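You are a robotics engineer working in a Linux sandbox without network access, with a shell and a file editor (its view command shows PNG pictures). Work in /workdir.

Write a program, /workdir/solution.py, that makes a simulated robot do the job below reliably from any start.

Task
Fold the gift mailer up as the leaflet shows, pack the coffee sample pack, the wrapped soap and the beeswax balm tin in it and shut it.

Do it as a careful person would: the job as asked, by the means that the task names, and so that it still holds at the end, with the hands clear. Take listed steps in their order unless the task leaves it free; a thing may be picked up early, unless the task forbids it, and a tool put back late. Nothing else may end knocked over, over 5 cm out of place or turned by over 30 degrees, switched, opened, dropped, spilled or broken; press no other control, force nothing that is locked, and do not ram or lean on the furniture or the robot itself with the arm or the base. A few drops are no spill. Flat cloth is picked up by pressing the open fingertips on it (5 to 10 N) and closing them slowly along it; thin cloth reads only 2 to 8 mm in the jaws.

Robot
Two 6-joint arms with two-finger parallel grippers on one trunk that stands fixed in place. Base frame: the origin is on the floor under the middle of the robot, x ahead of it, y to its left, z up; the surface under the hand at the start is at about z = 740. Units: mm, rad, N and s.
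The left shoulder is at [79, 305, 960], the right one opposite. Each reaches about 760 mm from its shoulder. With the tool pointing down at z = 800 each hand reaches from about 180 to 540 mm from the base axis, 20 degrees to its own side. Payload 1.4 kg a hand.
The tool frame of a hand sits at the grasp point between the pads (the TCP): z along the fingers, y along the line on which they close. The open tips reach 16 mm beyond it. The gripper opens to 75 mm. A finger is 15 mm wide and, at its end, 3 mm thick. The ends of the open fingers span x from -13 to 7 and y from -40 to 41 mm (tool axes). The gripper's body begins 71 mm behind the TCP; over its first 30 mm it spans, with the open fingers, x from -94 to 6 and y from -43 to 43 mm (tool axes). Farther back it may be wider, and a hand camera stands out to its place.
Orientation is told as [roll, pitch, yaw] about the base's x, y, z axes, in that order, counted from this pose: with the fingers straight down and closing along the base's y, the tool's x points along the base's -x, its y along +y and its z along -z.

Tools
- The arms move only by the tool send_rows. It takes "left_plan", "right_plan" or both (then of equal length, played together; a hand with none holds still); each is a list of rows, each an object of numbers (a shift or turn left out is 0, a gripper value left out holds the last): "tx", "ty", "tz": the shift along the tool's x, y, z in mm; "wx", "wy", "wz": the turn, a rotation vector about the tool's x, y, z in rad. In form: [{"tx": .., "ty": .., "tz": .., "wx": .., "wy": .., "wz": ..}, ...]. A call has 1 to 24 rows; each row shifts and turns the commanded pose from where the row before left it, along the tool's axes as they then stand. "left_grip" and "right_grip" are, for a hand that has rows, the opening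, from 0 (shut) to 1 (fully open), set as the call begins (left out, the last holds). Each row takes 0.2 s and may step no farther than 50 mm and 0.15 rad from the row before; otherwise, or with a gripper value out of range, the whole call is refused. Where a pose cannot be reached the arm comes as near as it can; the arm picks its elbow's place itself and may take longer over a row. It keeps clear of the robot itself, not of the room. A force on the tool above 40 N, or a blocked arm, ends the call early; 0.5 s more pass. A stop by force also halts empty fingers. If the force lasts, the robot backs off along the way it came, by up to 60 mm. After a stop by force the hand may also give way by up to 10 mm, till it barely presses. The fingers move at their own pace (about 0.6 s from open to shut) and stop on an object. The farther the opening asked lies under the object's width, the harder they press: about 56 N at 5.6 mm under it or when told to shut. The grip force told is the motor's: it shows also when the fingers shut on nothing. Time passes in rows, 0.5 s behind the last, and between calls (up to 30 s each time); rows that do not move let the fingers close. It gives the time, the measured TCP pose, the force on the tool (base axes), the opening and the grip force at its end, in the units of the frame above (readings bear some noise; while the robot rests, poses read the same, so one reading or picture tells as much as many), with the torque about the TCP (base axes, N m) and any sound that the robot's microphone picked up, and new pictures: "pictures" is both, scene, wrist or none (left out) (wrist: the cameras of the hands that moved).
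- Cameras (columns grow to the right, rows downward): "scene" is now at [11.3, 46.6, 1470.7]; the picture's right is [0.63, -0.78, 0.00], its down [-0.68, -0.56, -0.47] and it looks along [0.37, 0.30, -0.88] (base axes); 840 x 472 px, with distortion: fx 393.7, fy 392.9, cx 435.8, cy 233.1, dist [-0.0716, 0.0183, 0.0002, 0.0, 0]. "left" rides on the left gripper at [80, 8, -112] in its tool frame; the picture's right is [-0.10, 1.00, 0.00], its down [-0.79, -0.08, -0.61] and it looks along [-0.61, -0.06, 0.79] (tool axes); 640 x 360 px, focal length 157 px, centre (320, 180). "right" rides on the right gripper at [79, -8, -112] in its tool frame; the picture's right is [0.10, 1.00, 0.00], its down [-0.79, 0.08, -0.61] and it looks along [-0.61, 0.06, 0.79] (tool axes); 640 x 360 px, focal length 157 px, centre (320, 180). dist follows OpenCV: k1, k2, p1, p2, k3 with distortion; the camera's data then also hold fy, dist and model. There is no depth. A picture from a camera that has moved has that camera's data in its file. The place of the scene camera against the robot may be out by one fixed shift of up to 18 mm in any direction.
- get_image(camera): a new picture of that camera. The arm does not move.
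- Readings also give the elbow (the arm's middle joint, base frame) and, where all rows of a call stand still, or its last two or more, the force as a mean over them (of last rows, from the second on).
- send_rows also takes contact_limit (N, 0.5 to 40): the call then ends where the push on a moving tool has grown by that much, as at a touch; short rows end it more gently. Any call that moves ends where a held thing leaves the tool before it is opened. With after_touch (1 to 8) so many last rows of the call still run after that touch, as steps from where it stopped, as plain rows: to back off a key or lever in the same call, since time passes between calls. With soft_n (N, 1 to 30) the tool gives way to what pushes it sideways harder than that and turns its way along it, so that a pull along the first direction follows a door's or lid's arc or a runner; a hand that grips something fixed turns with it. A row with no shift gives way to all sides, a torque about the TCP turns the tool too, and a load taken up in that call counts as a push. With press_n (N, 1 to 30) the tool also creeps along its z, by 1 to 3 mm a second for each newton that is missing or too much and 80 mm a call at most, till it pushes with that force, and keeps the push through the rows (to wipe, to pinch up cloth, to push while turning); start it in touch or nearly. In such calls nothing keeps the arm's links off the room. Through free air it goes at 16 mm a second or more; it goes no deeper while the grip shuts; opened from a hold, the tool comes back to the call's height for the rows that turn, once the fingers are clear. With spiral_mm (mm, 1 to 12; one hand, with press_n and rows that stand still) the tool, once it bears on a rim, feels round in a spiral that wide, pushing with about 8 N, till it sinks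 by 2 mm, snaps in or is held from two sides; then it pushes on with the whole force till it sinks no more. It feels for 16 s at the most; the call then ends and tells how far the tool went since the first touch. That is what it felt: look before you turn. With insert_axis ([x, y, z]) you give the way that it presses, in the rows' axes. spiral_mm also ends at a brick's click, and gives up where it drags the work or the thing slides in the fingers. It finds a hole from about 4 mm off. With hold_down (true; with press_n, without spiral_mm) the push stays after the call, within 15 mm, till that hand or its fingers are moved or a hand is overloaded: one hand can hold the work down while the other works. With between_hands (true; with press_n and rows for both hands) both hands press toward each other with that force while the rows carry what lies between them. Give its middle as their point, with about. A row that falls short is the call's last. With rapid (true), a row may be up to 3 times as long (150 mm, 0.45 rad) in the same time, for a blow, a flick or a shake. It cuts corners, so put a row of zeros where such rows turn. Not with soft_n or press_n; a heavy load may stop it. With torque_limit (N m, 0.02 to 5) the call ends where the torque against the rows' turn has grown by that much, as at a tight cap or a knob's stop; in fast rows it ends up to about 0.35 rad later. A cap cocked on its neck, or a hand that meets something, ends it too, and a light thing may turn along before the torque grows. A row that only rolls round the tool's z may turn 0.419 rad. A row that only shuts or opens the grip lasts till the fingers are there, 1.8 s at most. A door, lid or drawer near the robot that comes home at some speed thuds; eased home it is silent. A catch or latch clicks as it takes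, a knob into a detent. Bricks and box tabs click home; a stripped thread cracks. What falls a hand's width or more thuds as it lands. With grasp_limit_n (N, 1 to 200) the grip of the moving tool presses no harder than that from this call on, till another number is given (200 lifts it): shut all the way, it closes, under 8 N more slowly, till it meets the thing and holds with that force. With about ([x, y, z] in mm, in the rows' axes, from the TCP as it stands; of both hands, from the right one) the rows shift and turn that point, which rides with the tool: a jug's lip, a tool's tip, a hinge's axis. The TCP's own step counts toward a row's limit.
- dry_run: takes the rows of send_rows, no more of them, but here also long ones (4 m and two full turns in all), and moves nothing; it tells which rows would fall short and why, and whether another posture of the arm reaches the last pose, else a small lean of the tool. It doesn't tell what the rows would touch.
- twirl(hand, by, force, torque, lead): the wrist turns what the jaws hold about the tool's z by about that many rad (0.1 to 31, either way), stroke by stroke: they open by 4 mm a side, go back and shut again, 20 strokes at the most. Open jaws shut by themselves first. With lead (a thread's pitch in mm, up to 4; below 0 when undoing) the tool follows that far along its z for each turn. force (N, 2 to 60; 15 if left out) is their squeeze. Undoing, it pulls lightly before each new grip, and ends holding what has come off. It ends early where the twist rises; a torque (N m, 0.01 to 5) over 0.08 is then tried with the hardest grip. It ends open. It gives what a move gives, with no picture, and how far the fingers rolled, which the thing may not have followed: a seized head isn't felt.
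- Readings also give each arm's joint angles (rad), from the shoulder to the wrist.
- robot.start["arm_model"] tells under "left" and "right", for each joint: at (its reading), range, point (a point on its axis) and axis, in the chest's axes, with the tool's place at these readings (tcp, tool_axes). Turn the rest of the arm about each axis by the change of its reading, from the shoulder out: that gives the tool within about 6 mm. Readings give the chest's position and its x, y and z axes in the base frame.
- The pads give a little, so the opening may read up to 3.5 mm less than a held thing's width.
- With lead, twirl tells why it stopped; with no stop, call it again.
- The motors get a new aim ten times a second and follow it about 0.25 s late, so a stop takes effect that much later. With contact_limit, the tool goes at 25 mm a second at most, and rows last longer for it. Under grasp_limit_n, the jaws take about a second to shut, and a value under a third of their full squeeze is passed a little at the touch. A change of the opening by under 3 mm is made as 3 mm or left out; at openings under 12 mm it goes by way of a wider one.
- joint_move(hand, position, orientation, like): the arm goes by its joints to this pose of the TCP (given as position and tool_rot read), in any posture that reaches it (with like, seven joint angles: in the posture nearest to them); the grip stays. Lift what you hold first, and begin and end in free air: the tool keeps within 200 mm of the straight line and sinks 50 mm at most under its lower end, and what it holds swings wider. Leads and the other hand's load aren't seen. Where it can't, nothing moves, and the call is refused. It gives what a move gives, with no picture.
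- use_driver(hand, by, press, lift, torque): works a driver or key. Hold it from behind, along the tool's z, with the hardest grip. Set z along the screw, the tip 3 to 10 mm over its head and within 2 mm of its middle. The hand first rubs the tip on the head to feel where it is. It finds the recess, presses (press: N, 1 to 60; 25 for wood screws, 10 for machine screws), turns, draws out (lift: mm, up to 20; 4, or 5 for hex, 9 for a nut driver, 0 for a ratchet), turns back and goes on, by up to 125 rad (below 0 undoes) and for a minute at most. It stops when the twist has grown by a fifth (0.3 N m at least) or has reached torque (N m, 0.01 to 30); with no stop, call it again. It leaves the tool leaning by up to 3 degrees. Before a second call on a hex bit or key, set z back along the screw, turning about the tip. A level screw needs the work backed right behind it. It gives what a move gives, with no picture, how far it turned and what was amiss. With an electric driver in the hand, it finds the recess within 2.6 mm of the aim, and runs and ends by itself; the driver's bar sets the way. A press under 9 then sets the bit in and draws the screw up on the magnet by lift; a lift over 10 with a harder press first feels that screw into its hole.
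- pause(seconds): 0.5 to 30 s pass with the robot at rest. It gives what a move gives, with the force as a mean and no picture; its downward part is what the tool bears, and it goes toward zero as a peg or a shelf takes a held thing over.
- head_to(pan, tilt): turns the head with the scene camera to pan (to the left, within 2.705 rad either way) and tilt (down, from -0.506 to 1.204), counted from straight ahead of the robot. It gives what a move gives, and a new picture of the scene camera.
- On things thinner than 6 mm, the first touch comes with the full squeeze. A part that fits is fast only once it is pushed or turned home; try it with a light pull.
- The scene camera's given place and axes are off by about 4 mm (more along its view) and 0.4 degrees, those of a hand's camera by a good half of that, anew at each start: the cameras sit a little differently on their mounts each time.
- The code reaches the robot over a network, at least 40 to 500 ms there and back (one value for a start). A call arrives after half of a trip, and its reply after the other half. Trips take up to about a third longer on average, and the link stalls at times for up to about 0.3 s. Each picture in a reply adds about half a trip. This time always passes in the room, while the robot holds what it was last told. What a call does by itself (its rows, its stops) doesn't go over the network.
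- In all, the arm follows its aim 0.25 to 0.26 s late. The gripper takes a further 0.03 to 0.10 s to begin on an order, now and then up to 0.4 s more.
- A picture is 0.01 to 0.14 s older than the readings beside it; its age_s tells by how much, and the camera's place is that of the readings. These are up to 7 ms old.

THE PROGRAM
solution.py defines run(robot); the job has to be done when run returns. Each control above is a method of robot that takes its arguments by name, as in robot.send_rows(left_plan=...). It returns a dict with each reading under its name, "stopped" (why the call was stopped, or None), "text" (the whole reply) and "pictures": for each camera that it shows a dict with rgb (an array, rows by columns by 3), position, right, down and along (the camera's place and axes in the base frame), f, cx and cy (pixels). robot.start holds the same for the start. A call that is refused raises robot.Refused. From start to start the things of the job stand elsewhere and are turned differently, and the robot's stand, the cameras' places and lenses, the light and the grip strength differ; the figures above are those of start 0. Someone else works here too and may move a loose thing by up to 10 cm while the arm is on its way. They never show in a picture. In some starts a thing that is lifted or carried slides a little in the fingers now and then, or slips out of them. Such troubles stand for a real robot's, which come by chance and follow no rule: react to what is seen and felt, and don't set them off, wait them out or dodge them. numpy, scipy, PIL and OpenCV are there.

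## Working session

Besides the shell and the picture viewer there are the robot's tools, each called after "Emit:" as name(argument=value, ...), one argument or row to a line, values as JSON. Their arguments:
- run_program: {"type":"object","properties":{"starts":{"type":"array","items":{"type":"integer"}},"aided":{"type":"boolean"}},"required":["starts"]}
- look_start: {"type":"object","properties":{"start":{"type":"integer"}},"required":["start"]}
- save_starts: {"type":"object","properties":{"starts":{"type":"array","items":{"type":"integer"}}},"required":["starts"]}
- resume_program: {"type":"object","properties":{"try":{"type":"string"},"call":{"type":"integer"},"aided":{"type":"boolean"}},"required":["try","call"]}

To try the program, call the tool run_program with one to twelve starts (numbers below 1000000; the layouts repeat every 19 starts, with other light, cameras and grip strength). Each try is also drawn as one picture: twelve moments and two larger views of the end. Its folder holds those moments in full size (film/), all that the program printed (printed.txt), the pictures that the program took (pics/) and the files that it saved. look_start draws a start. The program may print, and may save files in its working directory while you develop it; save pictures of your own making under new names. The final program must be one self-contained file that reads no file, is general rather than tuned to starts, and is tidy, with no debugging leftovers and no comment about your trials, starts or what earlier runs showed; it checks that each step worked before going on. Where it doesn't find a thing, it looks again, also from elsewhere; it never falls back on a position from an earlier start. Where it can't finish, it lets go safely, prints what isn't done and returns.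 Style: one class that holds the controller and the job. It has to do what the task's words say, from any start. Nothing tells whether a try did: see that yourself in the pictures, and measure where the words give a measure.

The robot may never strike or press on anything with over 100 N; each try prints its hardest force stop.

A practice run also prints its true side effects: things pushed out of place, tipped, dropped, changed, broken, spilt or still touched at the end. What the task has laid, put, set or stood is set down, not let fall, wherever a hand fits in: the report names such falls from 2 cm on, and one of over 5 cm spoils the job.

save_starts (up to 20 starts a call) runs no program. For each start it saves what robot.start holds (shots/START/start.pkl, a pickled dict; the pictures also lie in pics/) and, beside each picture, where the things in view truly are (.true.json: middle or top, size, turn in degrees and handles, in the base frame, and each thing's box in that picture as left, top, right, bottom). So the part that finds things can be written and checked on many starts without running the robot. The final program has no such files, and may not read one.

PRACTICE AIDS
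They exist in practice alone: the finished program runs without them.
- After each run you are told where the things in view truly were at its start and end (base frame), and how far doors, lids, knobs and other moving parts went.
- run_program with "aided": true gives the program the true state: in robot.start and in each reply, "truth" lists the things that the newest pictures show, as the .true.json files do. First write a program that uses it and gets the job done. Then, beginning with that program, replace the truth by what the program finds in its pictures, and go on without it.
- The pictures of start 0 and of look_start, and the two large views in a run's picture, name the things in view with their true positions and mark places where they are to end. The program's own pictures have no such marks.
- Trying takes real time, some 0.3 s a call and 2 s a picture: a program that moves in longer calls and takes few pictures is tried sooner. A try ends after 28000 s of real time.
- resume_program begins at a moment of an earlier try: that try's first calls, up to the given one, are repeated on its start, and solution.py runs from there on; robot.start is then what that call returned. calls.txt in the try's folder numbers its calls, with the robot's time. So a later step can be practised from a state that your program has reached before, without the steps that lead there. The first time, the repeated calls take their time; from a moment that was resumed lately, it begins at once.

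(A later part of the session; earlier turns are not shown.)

```bash
cd /workdir && ls && wc -l src/*.py
```

```text
L.py
cam.py
dry.py
dv.py
e1.py
e10.py
e2.py
e3.py
e4.py
e5.py
e6.py
e7.py
e8.py
e9.py
err.py
err2.py
fit0.py
fitguard.py
fr.py
fr2.py
fs.py
g.sh
geo.py
guard.npy
guard_data.pkl
kin.py
kin17.pkl
lay.py
lg.sh
lib0.py
lib1.py
mk.py
mont.py
off.py
old
pics
pk.sh
plot.py
runs
sh.py
shots
show.py
solution.py
src
src_102
start0
sub.py
t1.py
t10.py
t11.py
t12.py
t13.py
t14.py
t15.py
t16.py
t17.py
t18.py
t19.py
t2.py
t20.py
t21.py
t22.py
t23.py
t24.py
t25.py
t26.py
t27.py
t28.py
t29.py
t3.py
t30.py
t31.py
t32.py
t33.py
t34.py
t35.py
t36.py
t37.py
t38.py
t39.py
t4.py
t40.py
t41.py
t5.py
t6.py
t7.py
t8.py
t9.py
tk.py
v
x
y
   233 src/a_head.py
   137 src/b_kin.py
   247 src/c_sight.py
   169 src/d_find.py
    52 src/dev.py
   158 src/e_motion.py
   160 src/f_place.py
    85 src/f_room.py
   257 src/g_fold.py
   100 src/h_pack.py
   140 src/i_shut.py
    97 src/y_job.py
     4 src/z_run.py
  1839 total
```

```bash
cd /workdir && cat src/a_head.py src/b_kin.py src/e_motion.py
```

```text
"""Folds the gift mailer, packs the three goods and shuts the lid. Units: mm, N, s and, unless told, degrees."""
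import collections
import contextlib
import functools
import itertools

import cv2
import numpy as np
from scipy.spatial.transform import Rotation

HANDS = ('left', 'right')
JOINTS = [0, 1, 3, 4, 5, 6]                          # the readings' third joint is a dummy
STIFFNESS = np.array([80., 80, 80, 10, 10, 10])      # N m per rad
PLATFORM = (155, 880)                                # x and z of the front edge of the robot's own platform
TABLE = 740.
CARD = 2.7
TIP = 16.
MAP = (550, 100, 4.)                                 # middle of the map of the table, and size of its cells
CELL = 3.                                            # size of the cells of a chart of edges
X, Y, UP = np.eye(3)
AXES = [np.array(v) / np.linalg.norm(v) for v in itertools.product((-1, 0, 1), repeat=3) if any(v)]

# The blank, in its own frame: x to the right, y towards the lid, z up from the table.
# name: (parent, point on the crease, crease axis, outline)
EAR = [(85.3, 100), (105, 98.5), (130.3, 83.2), (130.3, 55.8), (126, 51.8), (85.3, 51.8)]
WING = [(77.5, 105), (88, 107), (97, 112.5), (106, 122.5), (114, 133.5), (122, 146), (122, 174.8), (77.5, 190.7)]
PANELS = {
    'base': (None, (0, 0), (1, 0), [(-88.2, -49), (88.2, -49), (88.2, 49), (-88.2, 49)]),
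    'front wall': ('base', (0, -49), (-1, 0), [(85.3, -49), (85.3, -101.7), (10.3, -101.7), (7.2, -94.5), (0, -91.5),
                                               (-7.2, -94.5), (-10.3, -101.7), (-85.3, -101.7), (-85.3, -49)]),
    'back wall': ('base', (0, 49), (1, 0), [(85.3, 49), (85.3, 101.9), (-85.3, 101.9), (-85.3, 49)]),
    'lid': ('back wall', (0, 101.9), (1, 0), [(78, 101.9), (78, 196.8), (-78, 196.8), (-78, 101.9)]),
    'tuck flap': ('lid', (0, 196.8), (1, 0), [(73, 196.8), (73, 227), (70, 235), (63, 241), (54, 243.7), (-54, 243.7),
                                              (-63, 241), (-70, 235), (-73, 227), (-73, 196.8)]),
    **{f'{side} {name}': (parent.format(side), (s * x, 0), (0, -s), [(s * u, v) for u, v in outline])
       for side, s in (('left', -1), ('right', 1)) for name, parent, x, outline in (
           ('front ear', 'front wall', 85, [(u, -v) for u, v in EAR]),
           ('back ear', 'back wall', 85, EAR),
           ('lid wing', 'lid', 77.5, WING),
           ('outer wall', 'base', 88.2, [(88.2, -49.8), (141.4, -49.8), (141.4, 49.8), (88.2, 49.8)]),
           ('wall top', '{} outer wall', 141.4, [(141.4, -45.8), (148.1, -45.5), (148.1, 45.5), (141.4, 45.8)]),
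           ('inner wall', '{} wall top', 148.1, [(148.1, -45.5), (200, -43.2), (200, 43.2), (148.1, 45.5)]))}}
CREASES = list(PANELS)[1:]
SET = 78                                             # an ear or a wing that rests farther in than this is folded
LOCKED = {'outer wall': 90, 'wall top': 83, 'inner wall': 97, 'front ear': 90, 'back ear': 90}

# Colours are told as tones: brightness, red over blue and green over blue, on a log scale.
KRAFT = np.array([0, .65, .55])
THICK = 17.                                          # height of each of the goods
BOARD = (260, 110, 8)
# name: (length and width, weights and bias that take its tones to 1 and others to 0, place in the mailer)
GOODS = {'coffee sample pack': ((70, 45), (-.35, 2.5, -2.9, -.35), (-43, 6)),
         'wrapped soap': ((54, 36), (0, -2.5, 5, -2.4), (50, 8)),
         'beeswax balm tin': ((40, 40), (1.2, -3, -3, 3.9), (5.5, -2))}

# Poses (x, y, yaw) of the mailer at which the arms reach all that a stage needs: the best one, the least and the most;
# places round the mailer, as x + iy, where the fingers come down in that stage; and how the creases stand at its start.
STATIONS = {'walls': ((372, 175, 7), (328, 150, 2), (395, 235, 11), (30 - 125j,), {}),
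            'sides': ((408, 185, -86), (395, 150, -90), (420, 235, -82), (-225, 225), {'front wall': 85, 'back wall': 85}),
            'packing': ((412, 90, -84), (400, 65, -87), (422, 130, -80), (-30 - 60j, 30 - 60j),
                        {crease: 90 for crease in CREASES if 'ear' in crease or 'wall' in crease})}

# What is estimated from the pictures, with the spread that it has at first.
UNKNOWNS = {
    'box': [10, 10, 4],                              # x, y and yaw of the mailer's base
    'table': [2],                                    # how far the table's top lies above TABLE
    'left': [1.8] * 6, 'right': [1.8] * 6,           # true joint angles less their readings
    'scene camera': [9, 9, 9, .4, .4, .4],           # shift and turn of each camera, in its own axes
    'left camera': [1.3, 1.3, 2, .2, .2, .2], 'right camera': [1.3, 1.3, 2, .2, .2, .2],
    **{name: [.3] for name in CREASES}}
ENDS = np.cumsum([len(spreads) for spreads in UNKNOWNS.values()])
SLOT = {name: slice(end - len(UNKNOWNS[name]), end) for name, end in zip(UNKNOWNS, ENDS)}

# Spheres (link, x, y, z, radius) round the arm in its neutral posture, from the TCP.
NEUTRAL = np.array([0, 0, np.pi / 2, np.pi / 2, np.pi / 2, 0])
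SPHERES = np.array([
    [5, -91, 0, 123, 8], [5, -42, -1, 122, 4], [5, 44, 0, 156, 34], [5, 12, 47, 2, 6], [5, 21, 47, 27, 3],
    [5, -1, 59, 59, 7], [5, 59, 67, 59, 3], [5, 88, 57, 57, 9], [5, -1, 30, 94, 2], [5, 93, 15, 96, 5],
    [5, 10, -36, -18, 7], [5, -9, -33, 9, 5], [5, 9, -65, 61, 4], [5, 37, -47, 50, 5], [5, 86, -59, 60, 9],
    [5, 6, -40, 88, 2], [5, 89, -23, 74, 8], [4, 85, -1, 164, 30], [3, 115, -1, 161, 32], [3, 113, -1, 183, 33],
    [3, 53, -1, 224, 48], [2, 57, 23, 247, 26], [2, 41, -1, 236, 45], [2, -14, -6, 225, 28], [2, -64, 4, 234, 29],
    [2, -153, -3, 240, 26]], float)
# Corners, in tool axes, of the +y finger when it is shut and of the gripper's body.
FINGER = np.array([(x, y, z) for z, back, thick in ((16, -5, 3), (-34, -49, 18), (-50, -94, 24), (-71, -94, 28))
                   for x in (7, back) for y in (0, thick)], float)
BODY = np.array([(x, y, z) for x in (7, -94) for y in (-50, 50) for z in (-71, -150)], float)
BRACKET = np.array([(x, y, z) for x in (7, 105) for y in (-28, 28) for z in (-85, -140)], float)


def vec(*v):
    return np.array(v, float)


def level(points):
    """Points as seen from above: x + iy."""
    return points @ (1, 1j, 0)


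def solid(places, z=0.):
    return np.stack(np.broadcast_arrays(np.real(places), np.imag(places), z), -1)


def unit(v):
    return v / np.maximum(np.linalg.norm(v, axis=-1, keepdims=True), 1e-9)


def capped(v, most):
    return v * min(1, most / max(np.linalg.norm(v), 1e-9))


def sin(degrees):
    return np.sin(np.radians(degrees))


def cos(degrees):
    return np.cos(np.radians(degrees))


def rotation(axis, angle):
    """Rotation matrix about a unit axis, by an angle in rad."""
    k = np.array([[0, -axis[2], axis[1]], [axis[2], 0, -axis[0]], [-axis[1], axis[0], 0]])
    return np.eye(3) + np.sin(angle) * k + (1 - np.cos(angle)) * k @ k


def turned(axis, degrees):
    return rotation(axis, np.radians(degrees))


def rotvec(matrix):
    return Rotation.from_matrix(matrix).as_rotvec()


def attitude(camera, lean_x=0., lean_y=0.):
    """Axes of a tool that points down, its camera towards that bearing, its top leaning so along x and y."""
    lean = Rotation.from_rotvec(np.radians([-lean_y, lean_x, 0])).as_matrix()
    return lean @ turned(UP, camera) @ np.diag([1., -1, -1])


def leaning(camera, lean):
    """Axes of a tool whose camera is towards that bearing and whose top leans the same way."""
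    return attitude(camera, lean * cos(camera), lean * sin(camera))


def facing(side, outward, forward):
    """Axes of a tool whose camera is at the mailer's front and whose top leans so to that side and to the front."""
    return attitude(270, side * outward, -forward)


def hands(side):
    """The hand that works on that side of the mailer (1: right, -1: left), and the other one."""
    return HANDS[::-side]


def arc(x, end, angle, radius):
    """A point of the front (end -1) or back wall (end 1), so far from its crease, when it is raised to this angle."""
    return vec(x, end * (49 + radius * cos(angle)), CARD / 2 + radius * sin(angle))


def panel_frames(angles):
    """Rotation and shift that take each panel from the flat blank to where these crease angles put it."""
    frames = {'base': (np.eye(3), np.zeros(3))}
    for name in CREASES:
        parent, point, axis, _ = PANELS[name]
        turn, shift = frames[parent]
        pivot = vec(*point, CARD / 2)
        fold = turned(vec(*axis, 0), angles.get(name, 0.))
        frames[name] = turn @ fold, shift + turn @ (pivot - fold @ pivot)
    return frames


def project(camera, points):
    """Pixels and depths of points in the base frame."""
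    local = (points - camera['place']) @ camera['axes'].T
    flat = local[..., :2] / np.maximum(local[..., 2:], 1)
    square = np.minimum((flat ** 2).sum(-1, keepdims=True), 3)
    k1, k2 = camera['dist'][:2]
    return flat * (1 + k1 * square + k2 * square ** 2) * camera['focal'] + camera['centre'], local[..., 2]


def onto(camera, points, height):
    """Where the camera's rays through the points meet the level plane at that height."""
    rays = points - camera['place']
    return camera['place'] + rays * (height - camera['place'][2]) / np.minimum(rays[..., 2:], -1)


def peak(scores):
    """The highest of a square array's values, and its place counted from the middle."""
    index = np.unravel_index(scores.argmax(), scores.shape)
    return scores[index], np.array(index) - len(scores) // 2


def overlay(ridges, points, directions, weights):
    """Slides an outline over a chart of edges. Tells the best score and its shift; places are complex numbers."""
    half = int(np.abs(points).max(initial=0) / CELL) + 1
    normals = -weights * (directions / np.maximum(np.abs(directions), 1e-9)) ** 2
    template = np.zeros((2 * half + 1, 2 * half + 1, 2), np.float32)
    cells = np.round(np.array([points.real, points.imag]) / CELL).astype(int) + half
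    np.add.at(template, tuple(cells), np.c_[normals.real, normals.imag])
    score, place = peak(cv2.matchTemplate(ridges, template, cv2.TM_CCORR))
    return score, CELL * complex(*place)


def rectangle(length, width):
    """Its corners, as complex numbers."""
    return np.array([complex(x * length, y * width) / 2 for x in (-1, 1) for y in (-1, 1)])


def board_rim():
    """Points round the board in its own frame, and the side that each lies on, as complex numbers."""
    corners = rectangle(*BOARD[:2])[[0, 1, 3, 2]]
    return np.linspace(corners, np.roll(corners, 1), 50, False).ravel(), np.tile(np.roll(corners, 1) - corners, 50)


def paint(image, points, value):
    """Fills the hull of points whose real part is the row and whose imaginary part is the column."""
    cv2.fillConvexPoly(image, cv2.convexHull(np.int32(np.c_[points.imag, points.real] * 16)), value, shift=4)


def sampled(image, pixels):
    """The image's values at a two-dimensional array of pixels."""
    return cv2.remap(image, pixels.astype(np.float32), None, cv2.INTER_LINEAR, borderMode=cv2.BORDER_REPLICATE)


PARKED = {'left': (vec(230, 540, 1010), attitude(225, -12, -12)),
          'right': (vec(230, -520, 1010), attitude(135, -12, 12))}
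PANS = (.25, .6, -.1)                                # of the head, in rad
WATCHING = {'left': (vec(370, 440, 995), attitude(180, -8)), 'right': (vec(370, -70, 995), attitude(180, -8))}


class Setback(Exception):
    """Something went wrong; the step may be tried again."""


class MailerJob:
    """Drives the arms and does the job. Poses are those of a fingertip, in the frame of the mailer's base."""

    verbose = False

    def __init__(self, robot):
        self.robot = robot
        self.troubles = Setback, robot.Refused
        self.reading = robot.start
        self.chain = {hand: self.read_chain(robot.start['arm_model'][hand]) for hand in HANDS}
        for hand in HANDS:
            self.chain[hand]['neutral'] = self.forward(hand, NEUTRAL)
        self.mount = {hand: self.read_mount(hand) for hand in HANDS}
        self.aim = {hand: self.joints(hand) for hand in HANDS}  # commanded joint angles
        self.state = np.zeros(ENDS[-1])
        self.covariance = np.diag(np.concatenate(list(UNKNOWNS.values())) ** 2)
        self.random = np.random.default_rng(0)
        self.trace_blank()
        self.cast = {}                                          # what each camera adds to the tones
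        self.goods = {}                                         # middle of each one's top, and bearing of its length
        self.board = self.overview = None
        self.free = {}                                          # maps of the distance to the other things
        self.roomy = False
        self.displaced = 0j                                     # how far the board has been slid
        self.clicks = 0
        self.locked = set()                                     # side walls that have clicked
        self.packed = set()
        self.tries = collections.Counter()

    # ---- What is known

    def __getitem__(self, name):
        values = self.state[SLOT[name]]
        return values[0] if len(values) == 1 else values.copy()

    def expect(self, name, value, spread):
        """Forgets what was known of an unknown and takes it to lie near this value."""
        self.state[SLOT[name]] = value
        self.covariance[SLOT[name]] = self.covariance[:, SLOT[name]] = 0
        self.doubt(name, spread)

    def doubt(self, name, spread):
        index = np.arange(len(self.state))[SLOT[name]]
        self.covariance[index, index] += np.square(spread)

    def frames(self):
        return panel_frames({name: self[name] for name in CREASES})

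    def on_panel(self, panel, x, y, gap, angles):
        """A point so far off the outside of a panel when the creases are at these angles, and the way into it."""
        turn, shift = panel_frames(angles)[panel]
        return turn @ vec(x, y, -gap) + shift, turn[:, 2]

    def heading(self):
        return turned(UP, self['box'][2])

    def to_world(self, point):
        return vec(*self['box'][:2], TABLE + self['table']) + np.asarray(point, float) @ self.heading().T

    def to_box(self, point):
        return (np.asarray(point, float) - self.to_world((0, 0, 0))) @ self.heading()

    # ---- Kinematics

    def read_chain(self, model):
        chest = vec(0, 0, self.reading['chest position'][2])
        axes = np.array(model['axis'], float)[JOINTS]
        u, _, v = np.linalg.svd(np.array(model['tool_axes']).T)
        return dict(at=np.array(model['at'])[JOINTS], limits=np.array(model['range'])[JOINTS],
                    points=np.array(model['point'])[JOINTS] + chest, tcp=np.array(model['tcp']) + chest,
                    axes=unit(axes), tool=u @ v)

    def read_mount(self, hand):
        """Place and axes of a hand's camera in its tool frame."""
        tcp, tool = self.forward(hand, self.joints(hand))[:2]
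        picture = self.reading['pictures'][hand]
        return (picture['position'] - tcp) @ tool, np.array([picture[k] for k in ('right', 'down', 'along')]) @ tool

    def forward(self, hand, q):
        """TCP, tool axes, and a point on and the direction of every joint axis."""
        chain = self.chain[hand]
        turn, shift, points, axes = np.eye(3), np.zeros(3), [], []
        for point, axis, change in zip(chain['points'], chain['axes'], q - chain['at']):
            points.append(turn @ point + shift)
            axes.append(turn @ axis)
            step = rotation(axis, change)
            turn, shift = turn @ step, shift + turn @ (point - step @ point)
        return turn @ chain['tcp'] + shift, turn @ chain['tool'], np.array(points), np.array(axes)

    def inverse(self, hand, tcp, tool):
        """Joint angles for a pose, elbow up, and how many degrees are left to the nearest limit (below 0: too far)."""
        origin, _, points, axes = self.chain[hand]['neutral']
        middle = vec(points[5, 0], points[0, 1], points[4, 2])          # where the last two axes meet
        wrist = tcp - tool @ ((origin - middle) * (-1, 1, -1)) - points[0]
        bearing = np.arctan2(wrist[1], wrist[0])
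        back = rotation(UP, -bearing)
        wrist, tool = back @ wrist + points[0], back @ tool
        pitch, swing = np.arctan2(-tool[0, 2], -tool[2, 2]), np.arcsin(np.clip(tool[1, 2], -1, 1))
        spin = rotation(X, -swing) @ rotation(Y, -pitch) @ tool
        upper, fore, span, last = (complex(v[2], v[0]) for v in (
            points[2] - points[1], points[3] - points[2], wrist - points[1], middle - points[3]))
        span -= last * np.exp(1j * pitch)
        cosine = (abs(span) ** 2 - abs(upper) ** 2 - abs(fore) ** 2) / (2 * abs(upper) * abs(fore))
        elbow = np.arccos(np.clip(cosine, -1, 1)) - np.angle(fore / upper)
        shoulder = np.angle(span / (upper + fore * np.exp(1j * elbow)))
        q = NEUTRAL + vec(bearing * axes[0, 2], shoulder, elbow, pitch - shoulder - elbow, swing * axes[4, 0],
                          np.arctan2(-spin[0, 1], spin[1, 1]) * axes[5, 2])
        limits = self.chain[hand]['limits']
        return q, min(np.degrees(np.minimum(q - limits[:, 0], limits[:, 1] - q).min()), 200 * (.98 - cosine))

    def joints(self, hand):
        """The joint angles as they read, from the finer reading of the tool's pose."""
        tool = Rotation.from_euler('xyz', self.reading[hand + '_tool_rot']).as_matrix() @ np.diag([-1., 1, -1])
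        return self.inverse(hand, np.array(self.reading[hand + '_position']), tool)[0]

    def posture(self, hand):
        """The joint angles as they truly are."""
        return self.joints(hand) + np.radians(self[hand])

    def spheres(self, hand, q):
        origin, _, points, axes = self.chain[hand]['neutral']
        turn, shift, centres = np.eye(3), np.zeros(3), np.zeros((len(SPHERES), 3))
        for link, (point, axis, change) in enumerate(zip(points, axes, q - NEUTRAL)):
            step = rotation(axis, change)
            turn, shift = turn @ step, shift + turn @ (point - step @ point)
            mine = SPHERES[:, 0] == link
            centres[mine] = (origin + SPHERES[mine, 1:4]) @ turn.T + shift
        return centres

    def arm_gap(self, left, right):
        distance = np.linalg.norm(self.spheres('left', left)[:, None] - self.spheres('right', right), axis=2)
        return (distance - SPHERES[:, 4] - SPHERES[:, 4][:, None]).min()

    def platform_gap(self, hand, q):
        centres = self.spheres(hand, q)
        return (np.linalg.norm(np.maximum(centres[:, [0, 2]] - PLATFORM, 0), axis=1) - SPHERES[:, 4]).min()


    # ---- Moving

    def tip(self, hand, pad=0.):
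        """Where the fingertip truly is; pad is its distance from the middle, along the tool's y."""
        tcp, tool = self.forward(hand, self.posture(hand))[:2]
        return self.to_box(tcp + tool @ vec(0, pad, TIP))

    def tool(self, hand):
        return self.heading().T @ self.forward(hand, self.posture(hand))[1]

    def levers(self, hand, q, point):
        """How a point on the tool moves for each joint's turn, in the mailer's axes."""
        _, _, pivots, axes = self.forward(hand, q)
        return np.cross(axes, self.to_world(point) - pivots) @ self.heading(), axes

    def spring(self, hand, point):
        """The soft arm's stiffness at a point on the tool, as a matrix."""
        levers = self.levers(hand, self.posture(hand), point)[0]
        return np.linalg.inv(levers.T @ (levers / STIFFNESS[:, None]) / 1000)

    def command(self, hand, point, tool, force=(0, 0, 0), pad=0.):
        """The joint command under which the soft arm has its fingertip at the point while it pushes with the force,
        and the room that this leaves to the arm's limits and to the platform."""
        tool = self.heading() @ tool
        q, room = self.inverse(hand, self.to_world(point) - tool @ vec(0, pad, TIP), tool)
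        levers, axes = self.levers(hand, q, point)
        give = levers @ vec(*force) / 1000 / STIFFNESS
        excess = max(np.linalg.norm(give @ levers) / 120, np.linalg.norm(give @ axes) / .34)
        q = q - np.radians(self[hand]) + give / max(excess, 1)      # a larger lag would count as a blocked arm
        limits = self.chain[hand]['limits']
        to_limits = np.degrees(np.minimum(q - limits[:, 0], limits[:, 1] - q).min())
        return q, min(room, to_limits, (self.platform_gap(hand, q) - 17) / 2)

    def solve(self, hand, point, tool, *force, pad=0.):
        """The joint command for a pose, with the tool turned a little about its fingertip if it is out of reach else."""
        for give in (0, 2, 4, 7, 10, 14, 19):
            q, room = max((self.command(hand, point, turned(axis, give) @ tool, *force, pad=pad)
                           for axis in (AXES if give else [UP])), key=lambda option: option[1])
            if room > 0:
                return q
        raise Setback(f'the {hand} hand cannot reach {np.round(self.to_world(point))}')

    def play(self, paths, step=40., grips=None, **options):
        """Takes the hands together through lists of joint commands; grips are openings in mm."""
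        length = max(map(len, paths.values()))
        goals = [{hand: path[min(index, len(path) - 1)] for hand, path in paths.items()} for index in range(length)]
        options.update({hand + '_grip': float(opening) / 75 for hand, opening in (grips or {}).items()})
        stops = 0
        while goals:
            plans, ends = self.rows(goals, step)
            self.send(**{hand + '_plan': plan[:24] for hand, plan in plans.items()}, **options)
            if self.reading['stopped'] or 'out of reach' in self.reading['text']:
                stops += 1 if 'held thing' in str(self.reading['stopped']) else 3
                self.aim.update({hand: self.joints(hand) for hand in paths})
                if stops > 5:
                    raise Setback('an arm was stopped')
                goals = goals[np.argmin([sum(np.abs(q - self.aim[h]).sum() for h, q in g.items()) for g in goals]):]
            else:
                reached, self.aim = ends[:24][-1][0], {**self.aim, **ends[:24][-1][1]}
                goals = goals[reached:]

    def rows(self, goals, step):
        """Rows for each hand and, for each row, how many goals are reached by then and the commands at its end."""
        plans, ends, last = {hand: [] for hand in goals[0]}, [], self.aim
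        for index, goal in enumerate(goals):
            count = max(self.rows_needed(hand, last[hand], q, step) for hand, q in goal.items())
            lines = {hand: np.linspace(last[hand], q, count + 1) for hand, q in goal.items()}
            for hand, line in lines.items():
                poses = [self.forward(hand, q)[:2] for q in line]
                for (here, tool), (there, next_tool) in zip(poses, poses[1:]):
                    values = np.r_[tool.T @ (there - here), rotvec(tool.T @ next_tool)]
                    plans[hand].append(dict(zip(('tx', 'ty', 'tz', 'wx', 'wy', 'wz'), map(float, values))))
            ends += [(index + k // count, {hand: line[k] for hand, line in lines.items()}) for k in range(1, count + 1)]
            last = goal
        return plans, ends

    def rows_needed(self, hand, start, goal, step):
        poses = [self.forward(hand, q)[:2] for q in np.linspace(start, goal, 7)]
        need = max(max(np.linalg.norm(b[0] - a[0]) / step, np.linalg.norm(rotvec(a[1].T @ b[1])) / .14)
                   for a, b in zip(poses, poses[1:]))
        return max(1, int(np.ceil(6 * need)))

    def move(self, hand, *ways, pad=0., grip=None, **options):
        """One hand goes through ways of (point, tool axes[, force])."""
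        self.play({hand: [self.solve(hand, *way, pad=pad) for way in ways]},
                  grips=None if grip is None else {hand: grip}, **options)

    def steer(self, hand, point, tool, force=(0, 0, 0), pad=0., within=1.5, most=3., tries=3, **options):
        """Goes to a pose, then makes up for what the soft arm falls short by, with so many newtons at most."""
        extra = np.zeros(3)
        for _ in range(tries):
            self.move(hand, (point, tool, force + extra), pad=pad, **options)
            error = point - self.tip(hand, pad)
            if np.linalg.norm(error) < within:
                break
            extra = capped(extra + self.spring(hand, point) @ error, most)
        return error

    def follow(self, hand, way, knots, holder=None, share=1., pad=0., boost=3.):
        """Pushes a fingertip through way(*knot) for these knots, never far ahead of where it has got to, while the
        other hand, at the holder's point, takes up that share of the push. Tells whether it got to the end."""
        other = HANDS[hand == 'left']
        knots = np.concatenate([np.linspace(a, b, 30) for a, b in zip(knots, knots[1:])])
        points = np.array([way(*knot)[0] for knot in knots])
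        run = np.r_[0, np.cumsum(np.linalg.norm(np.diff(points, axis=0), axis=1))]

        def at(distance):
            return way(*(np.interp(distance, run, column) for column in knots.T))

        reached, push, sideways, stalls = 0, 0, np.zeros(3), 0
        for _ in range(int(run[-1] / 2.3) + 6):
            goal = min(reached + 7, run[-1])
            point, tool, force = at(goal)
            heading = unit(point - at(goal - 3)[0])
            force = force + push * heading + sideways
            paths = {hand: [self.solve(hand, point, tool, force, pad=pad)]}
            if holder:
                paths[other] = [self.solve(other, *holder[:2], holder[2] - share * force * (1, 1, 0))]
            self.play(paths, step=12)
            error = point - self.tip(hand, pad)
            short = error @ heading
            if self.verbose: print('   f', round(goal), np.round(point), np.round(error), force)
            if goal - short > run[-1] - 2:
                return True
            stalls = stalls + 1 if push >= boost and goal - short < reached + 1 else 0
            if stalls > 1:
                break
            push = np.clip(push + .15 * short, -1, boost)
            sideways = capped(sideways + .5 * self.spring(hand, point) @ (error - short * heading), 2)
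            reached = max(goal - short, 0)
        return False

    def grip(self, hand, opening, limit=200):
        """Opens or shuts the fingers while the arm rests. Tells the opening reached."""
        self.send(**{hand + '_plan': [{}] * 3, hand + '_grip': opening / 75}, grasp_limit_n=limit)
        return self.reading[hand + '_opening']

    def send(self, **call):
        self.note(self.robot.send_rows(**call))

    def wait(self, seconds):
        self.note(self.robot.pause(seconds=seconds))

    def note(self, reply):
        self.reading = reply
        self.clicks += reply['text'].count('click')
        if reply['stopped']:
            self.aim = {hand: self.joints(hand) for hand in HANDS}

    def park(self, poses):
        """Takes the hands out of the scene camera's view of the work."""
        for _ in range(3):
            try:
                return self.play({hand: [self.inverse(hand, *pose)[0]] for hand, pose in poses.items()})
            except self.troubles:
                self.withdraw()
        raise Setback('the arms do not get out of the way')
```

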